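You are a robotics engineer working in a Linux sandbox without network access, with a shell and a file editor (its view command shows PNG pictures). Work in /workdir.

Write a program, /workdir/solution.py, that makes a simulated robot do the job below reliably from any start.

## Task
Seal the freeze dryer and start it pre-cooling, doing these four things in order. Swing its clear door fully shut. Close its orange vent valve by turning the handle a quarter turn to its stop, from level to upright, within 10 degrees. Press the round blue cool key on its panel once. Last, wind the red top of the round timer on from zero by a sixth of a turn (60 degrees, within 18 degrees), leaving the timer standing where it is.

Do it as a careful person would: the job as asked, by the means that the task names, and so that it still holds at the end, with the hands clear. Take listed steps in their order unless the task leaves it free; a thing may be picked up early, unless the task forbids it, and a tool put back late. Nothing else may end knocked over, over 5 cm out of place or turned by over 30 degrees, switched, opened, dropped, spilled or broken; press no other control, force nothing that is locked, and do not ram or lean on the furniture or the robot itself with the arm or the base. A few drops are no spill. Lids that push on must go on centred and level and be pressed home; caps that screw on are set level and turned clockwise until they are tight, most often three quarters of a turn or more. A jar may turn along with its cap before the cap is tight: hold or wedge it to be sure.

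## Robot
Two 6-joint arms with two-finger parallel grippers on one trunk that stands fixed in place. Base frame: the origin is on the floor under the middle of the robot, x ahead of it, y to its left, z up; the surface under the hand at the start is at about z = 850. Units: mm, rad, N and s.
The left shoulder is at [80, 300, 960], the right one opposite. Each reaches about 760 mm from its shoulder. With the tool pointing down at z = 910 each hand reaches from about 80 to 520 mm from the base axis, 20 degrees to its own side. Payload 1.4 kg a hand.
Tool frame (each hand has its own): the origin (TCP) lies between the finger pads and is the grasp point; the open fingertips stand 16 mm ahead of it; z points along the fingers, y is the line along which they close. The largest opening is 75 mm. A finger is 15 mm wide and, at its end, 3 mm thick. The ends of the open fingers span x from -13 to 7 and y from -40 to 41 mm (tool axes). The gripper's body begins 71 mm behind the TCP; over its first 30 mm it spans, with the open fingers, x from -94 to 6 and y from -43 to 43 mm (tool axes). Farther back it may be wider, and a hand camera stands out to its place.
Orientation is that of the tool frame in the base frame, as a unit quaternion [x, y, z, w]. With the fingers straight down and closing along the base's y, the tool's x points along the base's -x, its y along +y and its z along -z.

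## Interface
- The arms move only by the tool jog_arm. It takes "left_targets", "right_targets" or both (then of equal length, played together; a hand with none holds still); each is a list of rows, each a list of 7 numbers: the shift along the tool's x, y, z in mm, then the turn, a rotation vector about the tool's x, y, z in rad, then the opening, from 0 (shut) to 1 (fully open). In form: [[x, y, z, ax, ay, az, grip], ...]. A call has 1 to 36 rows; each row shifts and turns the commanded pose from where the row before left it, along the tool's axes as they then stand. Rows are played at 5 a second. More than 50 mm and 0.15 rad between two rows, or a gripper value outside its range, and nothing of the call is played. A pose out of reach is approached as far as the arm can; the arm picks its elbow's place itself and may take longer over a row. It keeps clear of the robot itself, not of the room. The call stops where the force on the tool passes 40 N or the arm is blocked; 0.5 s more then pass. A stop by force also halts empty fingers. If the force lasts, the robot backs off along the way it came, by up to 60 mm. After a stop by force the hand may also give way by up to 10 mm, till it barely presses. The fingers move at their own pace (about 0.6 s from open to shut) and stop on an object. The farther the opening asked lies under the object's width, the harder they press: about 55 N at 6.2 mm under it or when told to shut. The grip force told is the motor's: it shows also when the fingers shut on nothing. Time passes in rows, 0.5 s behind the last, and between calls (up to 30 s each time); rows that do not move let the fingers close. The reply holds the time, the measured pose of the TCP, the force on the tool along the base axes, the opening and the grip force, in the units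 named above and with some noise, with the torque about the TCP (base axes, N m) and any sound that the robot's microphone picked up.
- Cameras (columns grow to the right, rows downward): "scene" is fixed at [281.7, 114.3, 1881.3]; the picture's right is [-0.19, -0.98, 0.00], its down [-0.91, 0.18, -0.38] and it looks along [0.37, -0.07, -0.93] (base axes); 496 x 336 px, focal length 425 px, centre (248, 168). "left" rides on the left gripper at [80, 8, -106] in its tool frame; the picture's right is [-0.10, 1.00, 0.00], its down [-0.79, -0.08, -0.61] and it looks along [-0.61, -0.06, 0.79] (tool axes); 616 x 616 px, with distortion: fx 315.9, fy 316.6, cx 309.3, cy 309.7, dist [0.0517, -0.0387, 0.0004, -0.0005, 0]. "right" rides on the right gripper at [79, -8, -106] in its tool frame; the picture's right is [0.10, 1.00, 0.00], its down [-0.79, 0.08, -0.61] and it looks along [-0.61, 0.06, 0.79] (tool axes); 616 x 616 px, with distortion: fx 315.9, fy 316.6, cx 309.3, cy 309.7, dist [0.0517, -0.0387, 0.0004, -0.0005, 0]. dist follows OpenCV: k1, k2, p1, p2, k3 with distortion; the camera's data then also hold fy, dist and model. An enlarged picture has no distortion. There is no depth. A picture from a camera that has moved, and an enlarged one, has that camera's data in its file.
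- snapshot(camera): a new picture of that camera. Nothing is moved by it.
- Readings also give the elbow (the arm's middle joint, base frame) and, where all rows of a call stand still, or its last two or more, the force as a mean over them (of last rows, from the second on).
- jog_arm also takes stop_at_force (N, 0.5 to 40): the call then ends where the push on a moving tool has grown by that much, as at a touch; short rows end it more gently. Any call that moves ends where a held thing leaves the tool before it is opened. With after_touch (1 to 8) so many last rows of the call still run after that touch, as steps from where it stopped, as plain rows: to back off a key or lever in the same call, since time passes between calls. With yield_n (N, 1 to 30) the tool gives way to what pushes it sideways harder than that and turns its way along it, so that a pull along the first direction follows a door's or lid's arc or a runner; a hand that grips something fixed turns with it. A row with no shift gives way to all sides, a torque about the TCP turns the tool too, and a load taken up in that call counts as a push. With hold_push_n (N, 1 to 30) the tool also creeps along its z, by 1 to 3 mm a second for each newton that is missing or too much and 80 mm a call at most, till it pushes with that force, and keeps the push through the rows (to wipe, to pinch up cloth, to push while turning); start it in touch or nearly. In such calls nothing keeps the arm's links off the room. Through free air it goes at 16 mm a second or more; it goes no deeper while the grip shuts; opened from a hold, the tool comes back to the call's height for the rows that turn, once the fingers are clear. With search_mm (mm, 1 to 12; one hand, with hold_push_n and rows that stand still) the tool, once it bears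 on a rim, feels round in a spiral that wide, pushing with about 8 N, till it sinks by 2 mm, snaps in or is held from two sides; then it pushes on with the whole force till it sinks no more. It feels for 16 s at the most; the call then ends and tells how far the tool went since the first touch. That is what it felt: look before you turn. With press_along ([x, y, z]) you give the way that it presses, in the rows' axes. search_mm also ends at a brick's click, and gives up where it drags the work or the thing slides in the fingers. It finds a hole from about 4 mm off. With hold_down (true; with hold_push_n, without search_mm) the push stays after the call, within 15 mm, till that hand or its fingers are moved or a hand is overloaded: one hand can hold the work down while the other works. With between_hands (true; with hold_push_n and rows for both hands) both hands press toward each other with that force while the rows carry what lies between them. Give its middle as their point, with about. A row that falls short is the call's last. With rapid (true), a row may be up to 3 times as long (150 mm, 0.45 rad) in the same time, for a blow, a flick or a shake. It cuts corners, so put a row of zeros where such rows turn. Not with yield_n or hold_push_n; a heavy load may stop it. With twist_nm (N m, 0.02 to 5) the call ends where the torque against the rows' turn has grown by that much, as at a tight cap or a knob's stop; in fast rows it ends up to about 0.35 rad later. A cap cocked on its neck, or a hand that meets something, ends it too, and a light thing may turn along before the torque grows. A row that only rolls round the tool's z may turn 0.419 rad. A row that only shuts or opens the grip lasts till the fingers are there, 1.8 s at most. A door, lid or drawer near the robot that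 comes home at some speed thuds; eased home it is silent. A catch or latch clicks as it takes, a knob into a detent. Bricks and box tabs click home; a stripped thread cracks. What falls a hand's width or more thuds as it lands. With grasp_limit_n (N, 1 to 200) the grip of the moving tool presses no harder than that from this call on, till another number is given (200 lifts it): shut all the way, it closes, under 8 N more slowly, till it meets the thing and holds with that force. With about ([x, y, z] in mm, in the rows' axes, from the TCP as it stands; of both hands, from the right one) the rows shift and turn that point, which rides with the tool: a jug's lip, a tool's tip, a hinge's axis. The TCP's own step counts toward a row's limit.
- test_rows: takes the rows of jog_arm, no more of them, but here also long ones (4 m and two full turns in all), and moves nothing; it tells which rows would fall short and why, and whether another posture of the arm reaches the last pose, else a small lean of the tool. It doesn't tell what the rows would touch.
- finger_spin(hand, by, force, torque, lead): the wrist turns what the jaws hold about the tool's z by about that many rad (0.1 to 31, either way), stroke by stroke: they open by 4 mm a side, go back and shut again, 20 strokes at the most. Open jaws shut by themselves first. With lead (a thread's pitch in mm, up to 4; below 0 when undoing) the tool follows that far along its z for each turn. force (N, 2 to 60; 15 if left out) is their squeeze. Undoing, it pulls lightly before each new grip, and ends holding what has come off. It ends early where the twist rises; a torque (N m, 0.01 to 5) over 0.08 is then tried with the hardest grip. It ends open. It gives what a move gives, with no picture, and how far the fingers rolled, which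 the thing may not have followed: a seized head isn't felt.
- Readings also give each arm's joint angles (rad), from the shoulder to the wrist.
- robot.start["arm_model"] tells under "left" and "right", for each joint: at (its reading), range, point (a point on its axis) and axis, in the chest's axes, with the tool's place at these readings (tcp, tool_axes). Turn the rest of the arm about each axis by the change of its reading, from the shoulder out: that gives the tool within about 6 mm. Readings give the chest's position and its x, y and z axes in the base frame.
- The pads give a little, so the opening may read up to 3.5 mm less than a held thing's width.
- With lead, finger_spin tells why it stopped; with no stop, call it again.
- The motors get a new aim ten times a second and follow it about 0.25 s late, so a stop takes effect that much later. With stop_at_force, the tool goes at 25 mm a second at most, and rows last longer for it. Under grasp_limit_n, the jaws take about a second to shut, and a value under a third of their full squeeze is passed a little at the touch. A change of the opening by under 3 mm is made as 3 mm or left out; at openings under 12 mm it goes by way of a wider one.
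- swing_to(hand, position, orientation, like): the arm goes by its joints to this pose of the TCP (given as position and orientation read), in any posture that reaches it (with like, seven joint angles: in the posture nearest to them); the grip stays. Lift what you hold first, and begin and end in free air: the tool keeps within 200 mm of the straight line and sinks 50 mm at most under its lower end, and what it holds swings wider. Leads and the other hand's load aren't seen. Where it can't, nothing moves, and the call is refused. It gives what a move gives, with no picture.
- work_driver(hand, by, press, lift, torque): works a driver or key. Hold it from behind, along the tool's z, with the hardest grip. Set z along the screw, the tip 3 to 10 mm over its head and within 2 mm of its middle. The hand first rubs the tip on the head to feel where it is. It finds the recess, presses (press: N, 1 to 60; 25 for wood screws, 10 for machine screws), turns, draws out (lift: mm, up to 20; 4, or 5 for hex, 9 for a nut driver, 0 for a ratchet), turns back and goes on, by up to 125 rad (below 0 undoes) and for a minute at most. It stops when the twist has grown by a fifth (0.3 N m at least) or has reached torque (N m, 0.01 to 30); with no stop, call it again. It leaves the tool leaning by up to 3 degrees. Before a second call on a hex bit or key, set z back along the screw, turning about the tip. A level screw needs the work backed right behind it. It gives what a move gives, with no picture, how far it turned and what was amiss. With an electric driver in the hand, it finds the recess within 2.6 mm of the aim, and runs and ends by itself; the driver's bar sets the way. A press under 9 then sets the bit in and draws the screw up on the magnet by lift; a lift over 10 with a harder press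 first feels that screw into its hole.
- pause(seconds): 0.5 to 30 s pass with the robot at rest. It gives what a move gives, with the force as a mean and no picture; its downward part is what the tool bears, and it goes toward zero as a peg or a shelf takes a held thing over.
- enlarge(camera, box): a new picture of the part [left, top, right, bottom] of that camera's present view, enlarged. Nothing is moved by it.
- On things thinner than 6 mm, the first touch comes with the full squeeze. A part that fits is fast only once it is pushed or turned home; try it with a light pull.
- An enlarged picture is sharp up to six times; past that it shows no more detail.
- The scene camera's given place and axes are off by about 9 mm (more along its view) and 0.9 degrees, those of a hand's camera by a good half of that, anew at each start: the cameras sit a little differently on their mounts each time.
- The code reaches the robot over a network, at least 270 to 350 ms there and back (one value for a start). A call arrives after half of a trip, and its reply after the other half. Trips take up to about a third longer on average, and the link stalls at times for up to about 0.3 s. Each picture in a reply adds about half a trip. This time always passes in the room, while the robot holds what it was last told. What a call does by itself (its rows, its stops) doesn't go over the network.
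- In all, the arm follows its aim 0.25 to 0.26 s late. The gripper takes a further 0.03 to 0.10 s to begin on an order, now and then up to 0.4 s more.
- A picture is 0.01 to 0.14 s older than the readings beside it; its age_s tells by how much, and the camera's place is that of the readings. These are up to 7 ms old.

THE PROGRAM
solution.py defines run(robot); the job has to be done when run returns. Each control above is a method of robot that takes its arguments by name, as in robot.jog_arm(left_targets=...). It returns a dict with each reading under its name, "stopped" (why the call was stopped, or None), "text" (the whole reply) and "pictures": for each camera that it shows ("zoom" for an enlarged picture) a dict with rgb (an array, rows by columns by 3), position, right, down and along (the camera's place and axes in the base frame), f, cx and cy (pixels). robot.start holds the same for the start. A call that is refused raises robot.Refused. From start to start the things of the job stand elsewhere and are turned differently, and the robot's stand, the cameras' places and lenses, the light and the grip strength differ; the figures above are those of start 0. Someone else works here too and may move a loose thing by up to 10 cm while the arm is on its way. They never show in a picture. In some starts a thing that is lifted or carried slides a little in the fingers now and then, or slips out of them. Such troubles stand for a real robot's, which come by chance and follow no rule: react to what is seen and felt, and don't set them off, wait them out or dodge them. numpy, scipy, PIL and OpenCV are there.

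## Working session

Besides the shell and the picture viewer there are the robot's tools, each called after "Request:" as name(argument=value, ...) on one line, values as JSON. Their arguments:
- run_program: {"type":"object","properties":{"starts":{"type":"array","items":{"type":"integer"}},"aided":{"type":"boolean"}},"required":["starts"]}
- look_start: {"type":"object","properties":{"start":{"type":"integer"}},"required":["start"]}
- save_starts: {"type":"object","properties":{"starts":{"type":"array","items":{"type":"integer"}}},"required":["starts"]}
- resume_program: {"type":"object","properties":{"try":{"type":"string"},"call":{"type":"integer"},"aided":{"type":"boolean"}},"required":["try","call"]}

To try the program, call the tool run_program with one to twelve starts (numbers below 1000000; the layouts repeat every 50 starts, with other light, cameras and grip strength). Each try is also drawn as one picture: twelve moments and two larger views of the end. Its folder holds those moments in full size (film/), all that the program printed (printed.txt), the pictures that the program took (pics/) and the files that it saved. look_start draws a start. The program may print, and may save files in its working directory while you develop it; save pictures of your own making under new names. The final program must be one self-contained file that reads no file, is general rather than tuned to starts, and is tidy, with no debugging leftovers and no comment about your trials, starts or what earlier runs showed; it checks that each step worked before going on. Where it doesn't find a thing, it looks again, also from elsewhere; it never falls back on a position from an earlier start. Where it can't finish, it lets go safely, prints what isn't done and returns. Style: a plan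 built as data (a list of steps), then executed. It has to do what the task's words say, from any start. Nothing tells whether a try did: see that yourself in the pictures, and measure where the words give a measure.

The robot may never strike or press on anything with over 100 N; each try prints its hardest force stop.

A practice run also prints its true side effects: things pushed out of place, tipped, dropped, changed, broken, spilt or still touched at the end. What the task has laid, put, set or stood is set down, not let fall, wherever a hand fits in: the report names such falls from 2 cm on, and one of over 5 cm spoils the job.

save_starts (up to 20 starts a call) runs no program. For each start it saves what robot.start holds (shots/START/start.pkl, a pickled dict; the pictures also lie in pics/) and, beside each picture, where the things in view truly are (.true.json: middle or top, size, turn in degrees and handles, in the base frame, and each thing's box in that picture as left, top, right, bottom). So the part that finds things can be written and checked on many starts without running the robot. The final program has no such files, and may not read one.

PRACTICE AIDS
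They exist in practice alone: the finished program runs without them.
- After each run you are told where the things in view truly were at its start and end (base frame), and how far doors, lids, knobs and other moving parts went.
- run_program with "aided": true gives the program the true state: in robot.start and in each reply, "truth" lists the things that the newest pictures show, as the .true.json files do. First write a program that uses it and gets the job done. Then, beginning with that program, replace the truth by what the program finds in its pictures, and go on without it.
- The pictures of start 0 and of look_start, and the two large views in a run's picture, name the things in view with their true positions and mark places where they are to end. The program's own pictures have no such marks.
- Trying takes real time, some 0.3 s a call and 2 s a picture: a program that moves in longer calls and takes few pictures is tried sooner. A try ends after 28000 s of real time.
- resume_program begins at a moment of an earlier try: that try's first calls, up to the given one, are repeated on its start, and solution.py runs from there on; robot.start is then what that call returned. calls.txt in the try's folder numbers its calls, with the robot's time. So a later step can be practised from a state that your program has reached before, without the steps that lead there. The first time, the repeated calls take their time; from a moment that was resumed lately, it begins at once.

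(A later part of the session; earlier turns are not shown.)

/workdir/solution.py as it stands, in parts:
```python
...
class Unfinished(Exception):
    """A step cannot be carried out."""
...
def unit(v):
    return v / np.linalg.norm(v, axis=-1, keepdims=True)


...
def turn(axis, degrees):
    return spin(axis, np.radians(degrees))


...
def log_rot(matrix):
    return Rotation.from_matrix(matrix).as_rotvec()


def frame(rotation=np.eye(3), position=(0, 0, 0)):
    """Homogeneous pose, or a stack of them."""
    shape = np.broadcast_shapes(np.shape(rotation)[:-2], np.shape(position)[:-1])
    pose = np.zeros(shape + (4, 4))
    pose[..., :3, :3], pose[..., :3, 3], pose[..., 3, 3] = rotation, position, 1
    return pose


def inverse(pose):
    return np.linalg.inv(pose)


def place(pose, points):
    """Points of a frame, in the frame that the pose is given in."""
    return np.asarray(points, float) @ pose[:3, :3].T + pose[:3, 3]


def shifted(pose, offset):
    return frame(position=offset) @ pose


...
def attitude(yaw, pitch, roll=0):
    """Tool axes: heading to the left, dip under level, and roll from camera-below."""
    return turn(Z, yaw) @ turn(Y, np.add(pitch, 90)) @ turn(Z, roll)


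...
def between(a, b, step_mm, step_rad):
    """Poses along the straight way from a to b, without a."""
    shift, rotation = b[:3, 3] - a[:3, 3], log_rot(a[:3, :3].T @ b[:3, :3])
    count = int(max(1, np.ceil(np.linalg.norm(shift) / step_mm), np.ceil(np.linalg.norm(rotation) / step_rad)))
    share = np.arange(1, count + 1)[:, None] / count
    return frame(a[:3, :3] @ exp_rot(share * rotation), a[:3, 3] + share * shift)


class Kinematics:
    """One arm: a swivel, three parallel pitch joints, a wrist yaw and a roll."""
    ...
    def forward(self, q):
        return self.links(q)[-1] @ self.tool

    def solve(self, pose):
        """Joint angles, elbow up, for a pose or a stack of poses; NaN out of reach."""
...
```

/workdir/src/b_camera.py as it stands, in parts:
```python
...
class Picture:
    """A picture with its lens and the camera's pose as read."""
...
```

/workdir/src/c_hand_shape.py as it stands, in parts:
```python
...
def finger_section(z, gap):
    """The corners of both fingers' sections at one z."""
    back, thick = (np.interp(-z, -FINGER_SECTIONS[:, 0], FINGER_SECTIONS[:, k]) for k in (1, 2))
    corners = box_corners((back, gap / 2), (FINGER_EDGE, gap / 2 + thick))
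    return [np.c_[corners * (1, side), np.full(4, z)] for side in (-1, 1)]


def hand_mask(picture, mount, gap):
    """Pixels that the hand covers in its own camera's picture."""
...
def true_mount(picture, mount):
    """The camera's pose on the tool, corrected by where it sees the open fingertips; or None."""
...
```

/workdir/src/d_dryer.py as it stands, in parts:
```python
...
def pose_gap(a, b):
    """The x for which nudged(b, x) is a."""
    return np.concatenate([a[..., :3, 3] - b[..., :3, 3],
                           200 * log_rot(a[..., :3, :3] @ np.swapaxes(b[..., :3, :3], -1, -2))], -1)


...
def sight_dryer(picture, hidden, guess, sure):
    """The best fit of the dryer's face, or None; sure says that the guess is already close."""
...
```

View /workdir/v/a.png

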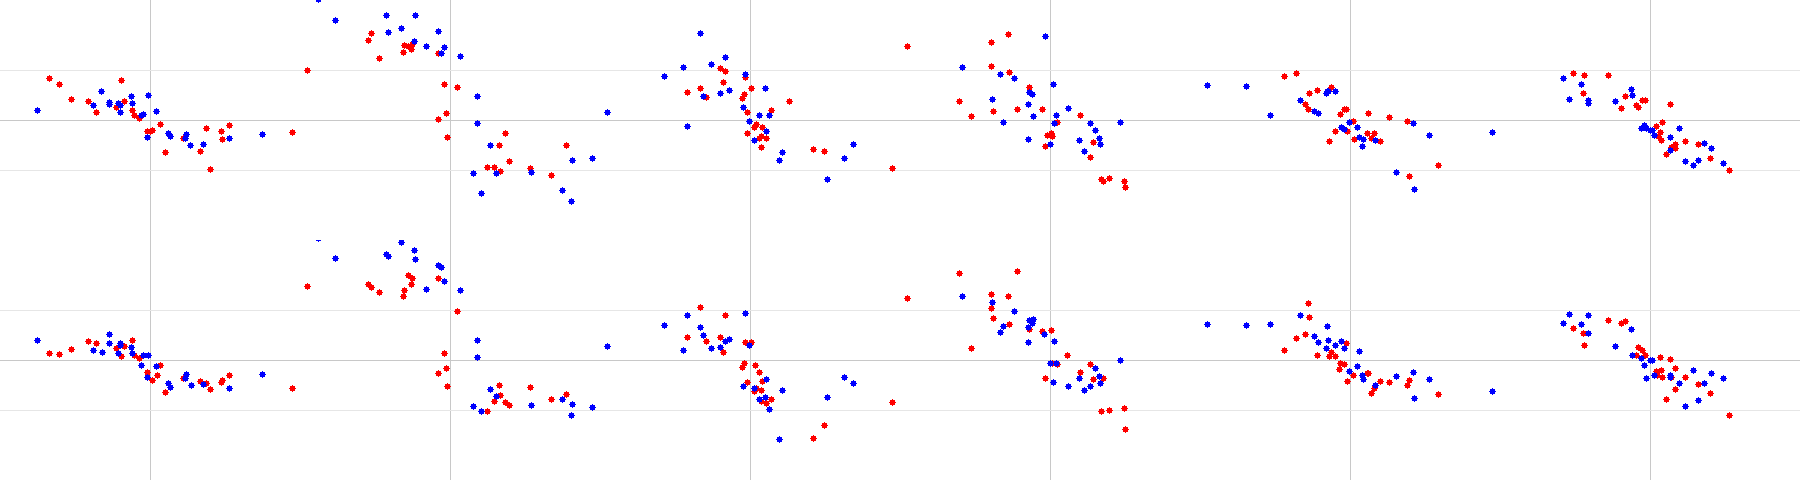

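```bash
cd /workdir; cat > src/e_room.py <<'E'


# ---------------------------------------------------------------- what the arms must keep clear of

BAR_HALF = np.array([10.0, 22, 6])           # the valve's bar, level
DOOR_WIDTH = 268.0
DOOR_HALF_THICKNESS = 8.0
TIMER_RADIUS = 31.0
TIMER_SEAM = TABLE + 34.5                    # where its foot ends and its top begins
TIMER_TOP = TABLE + 62


def hand_balls(gap):
    """Centres and radii of balls that outline the hand."""
    balls = []
    for z in (16, 8, 0, -10, -21, -32, -48, -64):
        for corners in finger_section(z, gap):
            balls += [[*point, 0] for point in np.linspace(corners[:2], corners[2:], 4).reshape(-1, 3)]
    balls += [[x, y, -80, 10] for x in np.linspace(-85, -3, 4) for y in np.linspace(-38, 38, 4)]
    balls += [[-42, 0, z, 31] for z in (-110, -135, -160, -185)]
    balls += [[x, 0, -114, 10] for x in (0, 17, 34, 51, 68)]
    balls += [[85, y, -114, 16] for y in (-8, 8)]
    return np.array(balls, float)


def box_distance(points, low, high):
    excess = np.maximum(np.subtract(low, points), np.subtract(points, high))
    return np.linalg.norm(np.maximum(excess, 0), axis=-1) + np.minimum(excess.max(-1), 0)


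def rod_distance(across, along, radius, low, high):
    """Distance to a cylinder, from the offsets across its axis and the place along it."""
    return box_distance(np.stack([np.linalg.norm(across, axis=-1), along], -1), (-radius, low), (radius, high))


def door_frame(angle):
    """The door's frame: origin on its hinge, y back toward the hinge, x into the door from outside."""
    return frame(turn(Z, -np.asarray(angle, float)), HINGE)


class Room:
    """The things around the arms, in the dryer's frame."""

    def __init__(self):
        self.door_angles = [0, 15, 30, 45, 60]      # where the door may be
        self.timer = None                           # its middle on the table, once seen

    def distance(self, points, ignore=()):
        """Distance from each point to the nearest thing that is not ignored."""
        gaps = [points[..., 2] - TABLE, box_distance(points, (-4, -118, TABLE), (500, 335, 128)),
                box_distance(points, (-16, -3, -166), (0, 28, -119)),
                box_distance(points, (-8, -73, -11), (0, -51, 11)),
                box_distance(points, (60, -600, TABLE), (500, -118, 60))]
        if "valve" not in ignore:
            gaps.append(rod_distance(points[..., 1:] - VALVE[1:], points[..., 0], 23, VALVE[0] - BAR_HALF[0], 0))
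        for angle in self.door_angles:
            local = place(inverse(door_frame(angle)), points)
            gaps.append(box_distance(local, (-52, -253, -62), (0, -237, 62)))
            if "door" not in ignore:
                gaps.append(box_distance(local, (-DOOR_HALF_THICKNESS, -DOOR_WIDTH, -122), (8, 8, 122)))
        if self.timer is not None:
            top = TIMER_SEAM if "timer top" in ignore else TIMER_TOP
            gaps.append(rod_distance(points[..., :2] - self.timer[:2], points[..., 2], TIMER_RADIUS, TABLE, top))
        return np.min(gaps, 0)
E
cat > src/f_arm.py <<'E'


# ---------------------------------------------------------------- an arm

LAG_FORWARD = np.array([-4, -8.5, -7, -6.5, -5, -6]) / 1000     # rad by which friction holds a joint behind its aim
LAG_BACKWARD = np.array([4, 17, 6.5, 9, 6, 6.5]) / 1000
LAG_TRAVEL = np.array([12, 3, 6, 12, 12, 15]) / 1000            # rad of travel over which that lag builds up
ROW_RAD = np.array([0.05, 0.045, 0.06, 0.08, 0.08, 0.11])       # a joint's greatest step in a row
ROW_MM = 26.0
LEAST_BEND = 0.42       # rad: a straighter elbow swings and sticks
MOST_ROWS = 36


class Arm:
    """One arm, moved by true poses of its tool in the dryer's frame."""

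    def __init__(self, robot, side, room):
        self.robot, self.side, self.room = robot, side, room
        self.kinematics = Kinematics(robot.start, side)
        self.reply = robot.start
        self.aim = self.read_pose()
        self.grip = min(1.0, self.gap / FULL_GAP)
        picture = Picture(robot.start["pictures"][side])
        self.read_mount = inverse(self.kinematics.tool) @ picture.read
        self.mount = true_mount(picture, self.read_mount)
        self.offsets = np.zeros(6)
        self.dryer = np.eye(4)      # the base frame stands in until the dryer is seen
        self.sightings = []

    # readings

    @property
    def gap(self):
        return self.reply[self.side + "_finger_gap"]

    @property
    def force(self):
        """The force on the tool, along the dryer's axes."""
        return np.array(self.reply[self.side + "_ft_force"]) @ self.dryer[:3, :3]

    def read_pose(self):
        rotation = Rotation.from_quat(self.reply[self.side + "_orientation"]).as_matrix()
        return frame(rotation, self.reply[self.side + "_position"])

    def motor_joints(self, read_pose):
        q = self.kinematics.solve(read_pose)
        return q if np.isfinite(q).all() else np.array(self.reply[self.side + "_joint angles"])[Kinematics.JOINTS]

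    @property
    def joints(self):
        return self.motor_joints(self.read_pose())

    @property
    def pose(self):
        return self.pose_at(self.joints)

    # calibration

    def pose_at(self, q):
        return inverse(self.dryer) @ self.kinematics.forward(q + self.offsets)

    def joints_for(self, pose):
        """Motor angles for a true pose or a stack of them; NaN where the arm cannot stand well."""
        q = self.kinematics.solve(self.dryer @ pose) - self.offsets
        low, high = self.kinematics.low + 0.04, self.kinematics.high - 0.04
        usable = ((q > low) & (q < high)).all(-1) & (q[..., 2] > LEAST_BEND)
        return np.where(usable[..., None], q, np.nan)

    def snapshot(self):
        """A picture taken at rest, the camera's expected pose and the pixels that the hand hides."""
        self.reply = self.robot.pause(seconds=1.0)
        picture = Picture(self.robot.snapshot(camera=self.side)["pictures"][self.side])
        return picture, self.camera_pose(picture), hand_mask(picture, self.mount, self.gap)

    def camera_pose(self, picture):
        return self.pose_at(self.motor_joints(picture.read @ inverse(self.read_mount))) @ self.mount

    def look(self, guess=None):
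        """Take a picture and calibrate on the dryer if it shows; guess is where the dryer may stand."""
        picture, camera, hidden = self.snapshot()
        if guess is not None:
            camera = inverse(guess) @ self.dryer @ camera
        sighting = sight_dryer(picture, hidden, camera, guess is None)
        if sighting:
            self.sightings.append((self.motor_joints(picture.read @ inverse(self.read_mount)), sighting))
            self.calibrate()
            camera = sighting.camera
        return View(picture, camera, hidden, sighting is not None)

    def calibrate(self):
        """Fit the joints' offsets and the dryer's place to all sightings, trusting the newest most."""
        joints = np.array([q for q, _ in self.sightings])
        cameras = np.array([sighting.camera for _, sighting in self.sightings])
        weights = np.array([sighting.weight for _, sighting in self.sightings])
        weights[:-1] *= 0.6

        def dryer(x):
            return frame(turn(Z, x[9]), x[6:9])

        def misfit(x):
            expected = inverse(dryer(x)) @ self.kinematics.forward(joints + np.radians(x[:6])) @ self.mount
            start = self.kinematics.forward(self.kinematics.at + np.radians(x[:6])) - self.kinematics.tool
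            return np.r_[np.einsum("nij,nj->ni", weights, pose_gap(expected, cameras)).ravel(),
                         x[:6] / 5, start[:3, 3] / 6, (x[8] + TABLE - TABLE_HEIGHT) / 3]

        seen = self.kinematics.forward(joints[-1] + self.offsets) @ self.mount @ inverse(cameras[-1])
        begin = np.r_[np.degrees(self.offsets), seen[:3, 3], np.degrees(np.arctan2(seen[1, 0], seen[0, 0]))]
        x = least_squares(misfit, least_squares(misfit, begin).x, loss="soft_l1", f_scale=2).x
        self.offsets, self.dryer = np.radians(x[:6]), dryer(x)

    # clearance

    def clearance(self, q, gap, ignore=()):
        """Least distance from hand and forearm to the room, for each set of motor angles; -inf for NaN."""
        usable = np.isfinite(q).all(-1)
        result = np.full(usable.shape, -np.inf)
        links = [inverse(self.dryer) @ link for link in self.kinematics.links(q[usable] + self.offsets)]
        elbow, pitch, yaw = self.kinematics.points[2:5]
        parts = [(links[5] @ self.kinematics.tool, hand_balls(gap)),
                 (links[3], np.array([[*(yaw + 2 * unit(yaw - self.kinematics.wrist) * 10), 44], [*pitch, 40]])),
                 (links[2], np.c_[np.linspace(elbow, pitch, 6), np.full(6, 50)])]
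        least = [(self.room.distance(np.einsum("nij,kj->nki", pose[:, :3, :3], balls[:, :3]) + pose[:, None, :3, 3],
                                     ignore) - balls[:, 3]).min(-1) for pose, balls in parts]
        result[usable] = np.min(least, 0)
        return result

    # motion

    def play(self, poses, **options):
        """Send motor poses as the rows of one call; True if it was stopped."""
        rows = []
        for pose in poses:
            step = inverse(self.aim) @ pose
            rows.append([*map(float, step[:3, 3]), *map(float, log_rot(step[:3, :3])), float(self.grip)])
            self.aim = pose
        self.reply = self.robot.jog_arm(**{self.side + "_targets": rows}, **options)
        if self.reply["stopped"] or np.linalg.norm(pose_gap(self.read_pose(), self.aim)) > 45:
            self.aim = self.read_pose()
        return bool(self.reply["stopped"])

    def follow(self, path, pace=1.0, **options):
        """Go through motor angles with soft starts and ends, aiming ahead of the friction; True if stopped."""
        if not np.isfinite(path).all():
            raise Unfinished("a pose is out of the arm's reach")
        here = self.joints
        path = np.vstack([here, path])
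        lag = np.clip(here - self.motor_joints(self.aim), -0.04, 0.04)
        places = self.kinematics.forward(path)[:, :3, 3]
        rows = np.maximum((np.abs(np.diff(path, axis=0)) / ROW_RAD).max(1),
                          np.linalg.norm(np.diff(places, axis=0), axis=1) / ROW_MM) / pace
        clock = np.r_[0, np.cumsum(rows + 1e-6)]
        calls = int(np.ceil(clock[-1] / (MOST_ROWS - 9)))
        for begin, end in zip(np.linspace(0, clock[-1], calls + 1), np.linspace(0, clock[-1], calls + 1)[1:]):
            ramp = int(np.clip(2 + (end - begin) / 2, 2, 8))
            ticks = np.arange(int(np.ceil(end - begin)) + ramp) + 0.5
            speed = np.sin(np.pi / 2 * np.minimum(np.minimum(ticks, ticks[::-1]) / ramp, 1)) ** 2
            aims = []
            for time in begin + (end - begin) * np.cumsum(speed) / speed.sum():
                q = np.array([np.interp(time, clock, column) for column in path.T])
                full = np.where(q > here, LAG_FORWARD, LAG_BACKWARD)
                lag = full + (lag - full) * np.exp(-np.abs(q - here) / LAG_TRAVEL)
                aims.append(q - lag)
                here = q
            if self.play(self.kinematics.forward(np.array(aims)), **options):
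                return True
        return False

    def glide(self, pose, pace=1.0, **options):
        """Go straight to a pose; True if stopped."""
        way = self.joints_for(between(self.pose, pose, 8, 0.06))
        return self.follow(np.vstack([way[:-1][np.isfinite(way[:-1]).all(1)], way[-1]]), pace, **options)

    def trim(self, pose, tolerance=1.5):
        """Creep onto a nearby pose; returns the distance left."""
        for _ in range(5):
            miss = np.linalg.norm(self.pose[:3, 3] - pose[:3, 3])
            if miss < tolerance or self.glide(pose, 0.4):
                break
        return np.linalg.norm(self.pose[:3, 3] - pose[:3, 3])

    def set_gap(self, gap, **options):
        self.grip = float(np.clip(gap / FULL_GAP, 0, 1))
        self.play([self.aim], **options)

    def travel(self, pose, margin=18.0):
        """Go to a pose through free air, by a higher way if the direct one passes too near something."""
        start, goal = self.joints, self.joints_for(pose)
        if not np.isfinite(goal).all():
            raise Unfinished("a pose is out of the arm's reach")

        def detours(q):
            poses = [shifted(self.pose_at(q), (-back, 0, up))
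                     for back, up in ((20, 50), (70, 30), (0, 100), (70, 100), (150, 80), (60, 170))]
            return [[]] + [[via] for via in self.joints_for(np.array(poses)) if np.isfinite(via).all()]

        ends = self.clearance(np.array([start, goal]), self.gap)
        best = None
        for first, last in sorted(product(detours(start), detours(goal)), key=lambda pair: sum(map(len, pair))):
            stops = [start, *first, *last, goal]
            way = np.vstack([np.linspace(a, b, int(np.abs(b - a).max() / 0.03) + 2) for a, b in zip(stops, stops[1:])])
            places = self.pose_at(way)[:, :3, 3]
            wanted = np.minimum(margin, np.min([end + 0.2 * np.linalg.norm(places - at, axis=1) - 2
                                                for end, at in zip(ends, places[[0, -1]])], 0))
            spare = (self.clearance(way, self.gap) - wanted).min()
            if best is None or spare > best[0]:
                best = spare, way
            if spare >= 0:
                break
        if best[0] < -margin / 2:
            raise Unfinished("there is no free way for the " + self.side + " arm")
        if self.follow(best[1][1:]):
            raise Unfinished("the " + self.side + " arm met something: " + self.reply["stopped"])


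View = namedtuple("View", "picture camera hidden calibrated")
E
cat > h1.py <<'E'
import pickle
np.set_printoptions(precision=1, suppress=True, linewidth=200)
LOG=open('log.txt','w')
def log(*a): LOG.write(' '.join(str(np.round(x,2)) if isinstance(x,(float,np.floating)) else str(x) for x in a)+'\n'); LOG.flush()
TRUTH={}
def note(r):
    for t in r.get('truth') or []: TRUTH[t['name']]=t
    return r
def state(arm,tag,target=None):
    r=arm.reply; s=arm.side
    snd=[l for l in r['text'].split('\n') if not l.startswith(('left','right','chest','time','stops so'))]
    log(tag,s[0],arm.pose[:3,3],'' if target is None else pose_gap(arm.pose,target),'F',arm.force,'M',r[s+'_moment'],'gap',arm.gap,r[s+'_gripper_force'],snd or '',r['time'])
def keep(name,view):
    pickle.dump((view.picture.__dict__,view.camera,view.hidden,view.calibrated,dict(TRUTH)),open(name+'.pkl','wb')); cv2.imwrite(name+'.png',view.picture.rgb[:,:,::-1])
def truth(robot,tag=''):
    note(robot.snapshot(camera='scene'))
    log(tag,'TRUTH',[(k,TRUTH[k].get('now')) for k in ('freeze dryer door','vent valve','cool key','dial') if k in TRUTH],TRUTH['kitchen timer']['centre'],TRUTH['kitchen timer']['yaw'])
def survey(arm):
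    s=1 if arm.side=='right' else -1
    arm.glide(shifted(arm.pose,(0,0,70)))
    arm.follow(arm.joints_for(frame(attitude(25 if s>0 else -40,22),[430,-250,1080] if s>0 else [400,200,1080]))[None])
    v=arm.look(frame(position=[770,0,1062])); log('first',v.calibrated,arm.dryer[:3,3],np.degrees(arm.offsets)); keep(arm.side+'_first',v)
    return v
E
cat > e6.py <<'E'
def run(robot):
    note(robot.start); room=Room(); R=Arm(robot,'right',room); L=Arm(robot,'left',room)
    D=np.array(TRUTH['vent valve']['pivot'])-[-14,-68,-134]; room.timer=np.array(TRUTH['kitchen timer']['centre'])-D; room.door_angles=[40]
    survey(R)
    for P in (frame(attitude(15,25),[-170,-110,-20]),frame(attitude(15,15,80),[-150,-110,-40])):
        R.travel(P); state(R,'view',P); v=R.look(); log(v.calibrated,R.dryer[:3,3],np.degrees(R.offsets))
    R.travel(frame(attitude(40,22),[-260,-150,0])); keep('door_open',R.look())
    survey(L); L.set_gap(0)
    def push(a): return door_frame(a)@frame(turn(Z,a*0.5)@attitude(0,5),[-8-16,-165,20])
    L.travel(push(52)); state(L,'pre',push(52))
    for a0,a1 in ((52,30),(30,10),(10,4),(4,2),(2,0),(0,-2),(-2,-4),(-4,-6)):
        st=L.follow(L.joints_for(np.array([push(a) for a in np.linspace(a0,a1,6)[1:]])),0.4); state(L,'push%d'%a1,push(a1)); truth(robot)
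        if st or L.force[0]<-28: break
    keep('left_at_door',L.look())
    L.glide(shifted(L.pose,(-80,0,0))); truth(robot,'released')
    keep('door_shut',R.look()); keep('left_back',L.look())
    L.travel(frame(attitude(0,30),[-330,330,0]))
    R.travel(frame(attitude(15,25),[-170,-110,-20])); keep('door_shut2',R.look())
E
cat src/[a-y]_*.py h1.py e6.py > solution.py
```

```text
(no output)
```

Request:
run_program(starts=[12], aided=true)

```text
start 12: the program crashed; ended at 83 s after 33 calls; force stops 0; side effects: dryer door is still touched; picture: runs/009_start12/film.png
truly, at the start (base frame, mm): freeze dryer door middle [700.0, 179.0, 1030.0], turned to 40.0 degrees (shut 0.0, open 115.0); vent valve middle [775.0, -100.0, 928.0], turned to 90.0 degrees (shut 0.0, open 90.0); cool key middle [796.0, -32.0, 1062.0], slid to -0.0 (shut 0.0, open 2.0); dial middle [542.0, -46.0, 898.0], turned to 0.0 degrees (shut 0.0, open 355.0); kitchen timer middle [542.0, -46.0, 867.0], turned 58.0 degrees; left cupboard door middle [429.0, 264.0, 460.0], turned to 0.0 degrees (shut 0.0, open 108.0); right cupboard door middle [429.0, -164.0, 460.0], turned to 0.0 degrees (shut 0.0, open 108.0)
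truly, at the end (base frame, mm): freeze dryer door middle [786.0, 148.0, 1030.0], turned to -0.0 degrees (shut 0.0, open 115.0); vent valve middle [775.0, -100.0, 928.0], turned to 90.0 degrees (shut 0.0, open 90.0); cool key middle [796.0, -32.0, 1062.0], slid to -0.0 (shut 0.0, open 2.0); dial middle [542.0, -46.0, 898.0], turned to 0.0 degrees (shut 0.0, open 355.0); freeze dryer power switch middle [793.0, -20.0, 920.0], turned to -11.0 degrees (shut 11.0, open -11.0); vacuum key middle [796.0, -94.0, 1062.0], slid to -0.0 (shut 0.0, open 2.0); kitchen timer middle [542.0, -46.0, 867.0], turned 58.0 degrees; empty glass vial middle [930.0, -236.0, 874.0], turned -90.0 degrees; empty glass vial middle [930.0, -270.0, 874.0], turned -90.0 degrees
truly, parts that move: freeze dryer door turns from 0 (shut) to 115 (open) degrees: 40 at the start, 0 to 40 on the way, -0 at the end; vent valve turns from 0 (shut) to 90 (open) degrees: 90 at the start, 90 to 90 on the way, 90 at the end; cool key slides from 0 (shut) to 2 (open) mm: -0 at the start, -0 to -0 on the way, -0 at the end; dial turns from 0 (shut) to 355 (open) degrees: 0 at the start, 0 to 0 on the way, 0 at the end; left cupboard door turns from 0 (shut) to 108 (open) degrees: 0 at the start, 0 to 0 on the way, 0 at the end; right cupboard door turns from 0 (shut) to 108 (open) degrees: 0 at the start, 0 to 0 on the way, 0 at the end; vacuum key slides from 0 (shut) to 2 (open) mm: -0 at the start, -0 to -0 on the way, -0 at the end; freeze dryer power switch turns from 11 (shut) to -11 (open) degrees: -11 at the start, -11 to -11 on the way, -11 at the end
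Traceback (most recent call last):
  File "solution.py", line 714, in run
    st=L.follow(L.joints_for(np.array([push(a) for a in np.linspace(a0,a1,6)[1:]])),0.4); state(L,'push%d'%a1,push(a1)); truth(robot)
  File "solution.py", line 608, in follow
    raise Unfinished("a pose is out of the arm's reach")
<run_path>.Unfinished: a pose is out of the arm's reach
```

```bash
cd /workdir; R=$(ls -d runs/*_start* | tail -1); cut -c1-260 $R/log.txt
```

```text
first True [ 804.9  -32.  1062.6] [-0.2 -0.2  0.7 -0.5 -0.2  1. ]
view r [-170.3 -110.   -18.2] [-0.3  0.   1.8 -0.3 -0.2  0.3] F [-5.  -1.7 -1.4] M [-0.04, 0.03, 0.07] gap 75.1 0.1  17.2
True [ 804.   -30.1 1062.3] [-0.2  0.5 -0.4  0.2 -0.4  0.4]
view r [-149.8 -109.4  -38.6] [ 0.2  0.6  1.4  0.8 -0.4  0.6] F [-1.   0.1  3.1] M [-0.02, 0.1, -0.02] gap 75.1 0.0  24.7
True [ 805.8  -31.2 1062.4] [-0.1  0.9 -1.3  1.  -0.2  0.4]
first True [ 800.8  -28.1 1062.1] [ 1.   0.1 -0.   0.1  1.4 -2.5]
pre l [-160.1  230.6  -10.8] [-1.3 -0.7  1.2  0.   0.5  0.2] F [-4.8  0.   0.5] M [0.05, 0.06, -0.03] gap 0.0 37.9  54.0
push30 l [-118.   183.6  -10.7] [-0.7  0.5  1.3 -0.7  0.5 -0.5] F [-6.1  2.  -0.6] M [0.0, -0.06, -0.01] gap 0.0 37.9  58.6
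 TRUTH [('freeze dryer door', 31.3), ('vent valve', 90.0), ('cool key', -0.0), ('dial', 0.0)] [542.0, -46.0, 867.0] 58.0
push10 l [-67.1 155.7  -9.4] [-0.9 -0.   2.6 -1.3 -0.7  1. ] F [-8.7  3.7 -1.4] M [0.04, -0.06, -0.02] gap 0.0 37.7  65.1
 TRUTH [('freeze dryer door', 9.4), ('vent valve', 90.0), ('cool key', -0.0), ('dial', 0.0)] [542.0, -46.0, 867.0] 58.0
push4 l [-50.1 151.8  -8.6] [-0.7  0.7  3.4  0.3 -1.4 -0.4] F [-7.8  3.1 -0.8] M [0.04, -0.05, -0.04] gap 0.0 37.9 ['heard: click'] 69.5
 TRUTH [('freeze dryer door', 0.0), ('vent valve', 90.0), ('cool key', -0.0), ('dial', 0.0)] [542.0, -46.0, 867.0] 58.0
push2 l [-44.2 149.5  -8.3] [-0.5 -0.5  3.7 -1.2  0.1  0.6] F [-14.6   5.1  -3.3] M [0.04, -0.12, -0.04] gap 0.0 38.4  72.3
 TRUTH [('freeze dryer door', 0.0), ('vent valve', 90.0), ('cool key', -0.0), ('dial', 0.0)] [542.0, -46.0, 867.0] 58.0
push0 l [-42.5 150.9  -9.3] [-4.5  1.9  2.7  2.1  4.7  3.1] F [-15.1   4.7  -1. ] M [-0.07, -0.13, -0.02] gap 0.0 38.1  75.0
 TRUTH [('freeze dryer door', -0.0), ('vent valve', 90.0), ('cool key', -0.0), ('dial', 0.0)] [542.0, -46.0, 867.0] 58.0
push-2 l [-41.7 151.6  -8.6] [-9.4  3.3  3.4  5.5 10.2  6.4] F [-8.2  0.9  3. ] M [0.01, 0.06, -0.07] gap 0.0 37.9  78.3
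 TRUTH [('freeze dryer door', -0.0), ('vent valve', 90.0), ('cool key', -0.0), ('dial', 0.0)] [542.0, -46.0, 867.0] 58.0
push-4 l [-40.7 151.6  -8.9] [-14.3   3.8   3.1   8.3  15.2   8.1] F [-16.6   1.6   3.9] M [-0.04, -0.18, -0.05] gap 0.0 38.5  82.7
 TRUTH [('freeze dryer door', -0.0), ('vent valve', 90.0), ('cool key', -0.0), ('dial', 0.0)] [542.0, -46.0, 867.0] 58.0
```

```bash
cd /workdir && ls && cat src/a_geometry.py src/b_camera.py
```

```text
an1.py
an2.py
an3.py
an4.py
an5.py
an6.py
ba.pkl
ba.py
ba2.pkl
ba2.py
ba3.pkl
ba3.py
cam0.py
dev.py
e1.py
e2.py
e3.py
e4.py
e5.py
e6.py
fit0.py
h0.py
h1.py
lib0.py
mont.py
pics
runs
shots
solution.py
src
start0
tab.py
v
"""Seal the freeze dryer, start it pre-cooling and wind the timer.

Each arm is first calibrated against the dryer's panel with its own camera. All
planning is then done in true places, and turned into motor poses at the end.
Lengths are in mm; angles are in degrees unless a name says otherwise.
"""
from collections import namedtuple
from itertools import product

import cv2
import numpy as np
from scipy.ndimage import map_coordinates
from scipy.optimize import least_squares
from scipy.spatial.transform import Rotation

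X, Y, Z = np.eye(3)


class Unfinished(Exception):
    """A step cannot be carried out."""


# ---------------------------------------------------------------- geometry

def unit(v):
    return v / np.linalg.norm(v, axis=-1, keepdims=True)


def spin(axis, rad):
    """Rotation matrix about a unit axis, or a stack of them for an array of angles."""
    k = np.array([[0, -axis[2], axis[1]], [axis[2], 0, -axis[0]], [-axis[1], axis[0], 0]])
    rad = np.asarray(rad, float)[..., None, None]
    return np.eye(3) + np.sin(rad) * k + (1 - np.cos(rad)) * (k @ k)


def turn(axis, degrees):
    return spin(axis, np.radians(degrees))


def exp_rot(vector):
    return Rotation.from_rotvec(vector).as_matrix()


def log_rot(matrix):
    return Rotation.from_matrix(matrix).as_rotvec()


def frame(rotation=np.eye(3), position=(0, 0, 0)):
    """Homogeneous pose, or a stack of them."""
    shape = np.broadcast_shapes(np.shape(rotation)[:-2], np.shape(position)[:-1])
    pose = np.zeros(shape + (4, 4))
    pose[..., :3, :3], pose[..., :3, 3], pose[..., 3, 3] = rotation, position, 1
    return pose


def inverse(pose):
    return np.linalg.inv(pose)


def place(pose, points):
    """Points of a frame, in the frame that the pose is given in."""
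    return np.asarray(points, float) @ pose[:3, :3].T + pose[:3, 3]


def shifted(pose, offset):
    return frame(position=offset) @ pose


def backed(pose, distance):
    """The pose drawn back along its own z."""
    return pose @ frame(position=-distance * Z)


def attitude(yaw, pitch, roll=0):
    """Tool axes: heading to the left, dip under level, and roll from camera-below."""
    return turn(Z, yaw) @ turn(Y, np.add(pitch, 90)) @ turn(Z, roll)


def angle_about(axis, a, b):
    """Angle in rad about an axis that takes direction a to direction b."""
    return np.arctan2(np.cross(a, b) @ axis, (a * b).sum(-1) - (a @ axis) * (b @ axis))


def wrapped(degrees, period=360):
    return (degrees + period / 2) % period - period / 2


def between(a, b, step_mm, step_rad):
    """Poses along the straight way from a to b, without a."""
    shift, rotation = b[:3, 3] - a[:3, 3], log_rot(a[:3, :3].T @ b[:3, :3])
    count = int(max(1, np.ceil(np.linalg.norm(shift) / step_mm), np.ceil(np.linalg.norm(rotation) / step_rad)))
    share = np.arange(1, count + 1)[:, None] / count
    return frame(a[:3, :3] @ exp_rot(share * rotation), a[:3, 3] + share * shift)


class Kinematics:
    """One arm: a swivel, three parallel pitch joints, a wrist yaw and a roll."""

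    JOINTS = [0, 1, 3, 4, 5, 6]

    def __init__(self, start, side):
        model = start["arm_model"][side]
        chest = frame(np.transpose(start["chest axes"]), start["chest position"])
        self.at = np.array(model["at"])[self.JOINTS]
        self.low, self.high = np.array(model["range"])[self.JOINTS].T
        self.points = place(chest, model["point"])[self.JOINTS]
        self.axes = unit(np.array(model["axis"])[self.JOINTS]) @ chest[:3, :3].T
        self.tool = chest @ frame(exp_rot(log_rot(np.transpose(model["tool_axes"]))), model["tcp"])
        along = (self.points[4] - self.points[5]) @ self.axes[5]
        self.wrist = self.points[5] + along * self.axes[5]

    def links(self, q):
        """The motion of each link from the model's own posture."""
        motion, links = np.eye(4), []
        for j, (point, axis) in enumerate(zip(self.points, self.axes)):
            rotation = spin(axis, q[..., j] - self.at[j])
            motion = motion @ frame(rotation, point - rotation @ point)
            links.append(motion)
        return links

    def forward(self, q):
        return self.links(q)[-1] @ self.tool

    def solve(self, pose):
        """Joint angles, elbow up, for a pose or a stack of poses; NaN out of reach."""
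        base, shoulder, elbow, pitch = self.points[:4]
        up, normal, _, _, yaw_axis, roll_axis = self.axes
        motion = pose @ inverse(self.tool)
        wrist = motion[..., :3, :3] @ self.wrist + motion[..., :3, 3]
        swivel = angle_about(up, self.wrist - base, wrist - base)
        undo = spin(up, -swivel)
        rest = undo @ motion[..., :3, :3]
        wrist = base + np.einsum("...ij,...j->...i", undo, wrist - base)
        pointing = rest @ roll_axis
        sense = np.sign(normal @ np.cross(yaw_axis, roll_axis))
        yaw = sense * (np.arcsin(np.clip(pointing @ normal, -1, 1)) - np.arcsin(roll_axis @ normal))
        dip = angle_about(normal, spin(yaw_axis, yaw) @ roll_axis, pointing)
        unrolled = spin(normal, dip) @ spin(yaw_axis, yaw)
        roll = angle_about(roll_axis, yaw_axis, np.swapaxes(unrolled, -1, -2) @ rest @ yaw_axis)
        span = wrist - spin(normal, dip) @ (self.wrist - pitch) - shoulder
        upper, fore = elbow - shoulder, pitch - elbow
        with np.errstate(invalid="ignore"):
            bend = np.arccos(((span ** 2).sum(-1) - upper @ upper - fore @ fore)
                             / (2 * np.linalg.norm(upper) * np.linalg.norm(fore)))
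        bend = bend - angle_about(normal, upper, fore)
        lift = angle_about(normal, upper + spin(normal, bend) @ fore, span)
        q = self.at + np.stack([swivel, lift, bend, dip - lift - bend, yaw, roll], -1)
        middle = (self.low + self.high) / 2
        return middle + wrapped(q - middle, 2 * np.pi)


# ---------------------------------------------------------------- pictures

class Picture:
    """A picture with its lens and the camera's pose as read."""

    def __init__(self, data):
        self.rgb = np.ascontiguousarray(data["rgb"])
        self.focal = np.array([data["f"], data.get("fy", data["f"])])
        self.centre = np.array([data["cx"], data["cy"]])
        self.dist = np.array(data.get("dist", np.zeros(5)), float)
        axes = np.transpose([data["right"], data["down"], data["along"]])
        self.read = frame(exp_rot(log_rot(axes)), data["position"])
        self.smooth = cv2.GaussianBlur(self.rgb.astype(np.float32), (0, 0), 0.7)
        self.light = np.log(self.smooth.mean(2) + 40)

    def project(self, points, pose):
        """Pixels of points, the camera standing at pose; far off for points out of view."""
        local = (np.asarray(points, float) - pose[:3, 3]) @ pose[:3, :3]
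        x, y = np.moveaxis(local[..., :2] / np.maximum(local[..., 2:], 1e-3), -1, 0)
        k1, k2, p1, p2, k3 = self.dist
        r = np.minimum(x * x + y * y, 2.2)
        gain = 1 + r * (k1 + r * (k2 + r * k3))
        bent = [x * gain + 2 * p1 * x * y + p2 * (r + 2 * x * x), y * gain + p1 * (r + 2 * y * y) + 2 * p2 * x * y]
        return np.stack(bent, -1) * self.focal + self.centre

    def rays(self, pixels, pose):
        matrix = np.array([[self.focal[0], 0, self.centre[0]], [0, self.focal[1], self.centre[1]], [0, 0, 1]])
        flat = cv2.undistortPoints(np.asarray(pixels, float).reshape(-1, 1, 2), matrix, self.dist).reshape(-1, 2)
        return unit(np.c_[flat, np.ones(len(flat))] @ pose[:3, :3].T)

    def on_plane(self, pixels, pose, axis, level):
        """Where the rays through pixels meet the plane on which one coordinate equals level."""
        rays = self.rays(pixels, pose)
        return pose[:3, 3] + rays * ((level - pose[axis, 3]) / rays[:, axis])[:, None]

    def colour(self, name):
        """How strongly each pixel shows a colour; about 0 for grey and 0.5 or more for the colour."""
        r, g, b = np.moveaxis(self.smooth, -1, 0)
        if name == "blue":
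            return (b - r) / (b + 90)
        if name == "orange":
            return np.minimum(r - g, 4 * (g - b)) / (r + 30)
        return np.minimum(r - g, r - g - 2.5 * (g - b)) / (r + 30)


def sample(image, pixels):
    """An image's values at fractional pixels; NaN outside it."""
    return map_coordinates(image, [pixels[..., 1], pixels[..., 0]], order=1, cval=np.nan)


def blobs(mask, least):
    """Pixel lists of a mask's connected parts, largest first."""
    count, labels, stats, _ = cv2.connectedComponentsWithStats(mask.astype(np.uint8))
    order = sorted(range(1, count), key=lambda i: -stats[i, cv2.CC_STAT_AREA])
    return [np.argwhere(labels == i)[:, ::-1] for i in order[:6] if stats[i, cv2.CC_STAT_AREA] >= least]


def seek_edges(image, pixels, normals, reach, least):
    """Along each normal, the steepest rise of the image within reach, and whether there is one."""
    steps = np.arange(-reach - 1, reach + 1.01, 0.5)
    values = sample(image, pixels[:, None] + normals[:, None] * steps[:, None])
    rise, steps = np.nan_to_num(values[:, 2:] - values[:, :-2]), steps[1:-1]
    best = np.clip(np.argmax(rise * (1 - 0.3 * (steps / reach) ** 2), 1), 1, len(steps) - 2)
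    before, top, after = (rise[np.arange(len(best)), best + k] for k in (-1, 0, 1))
    offset = steps[best] + 0.5 * np.clip(0.5 * (before - after) / np.minimum(before - 2 * top + after, -1e-6), -1, 1)
    found = (top > least) & (top >= before) & (top >= after) & np.isfinite(values).all(1)
    return pixels + normals * offset[:, None], found
```

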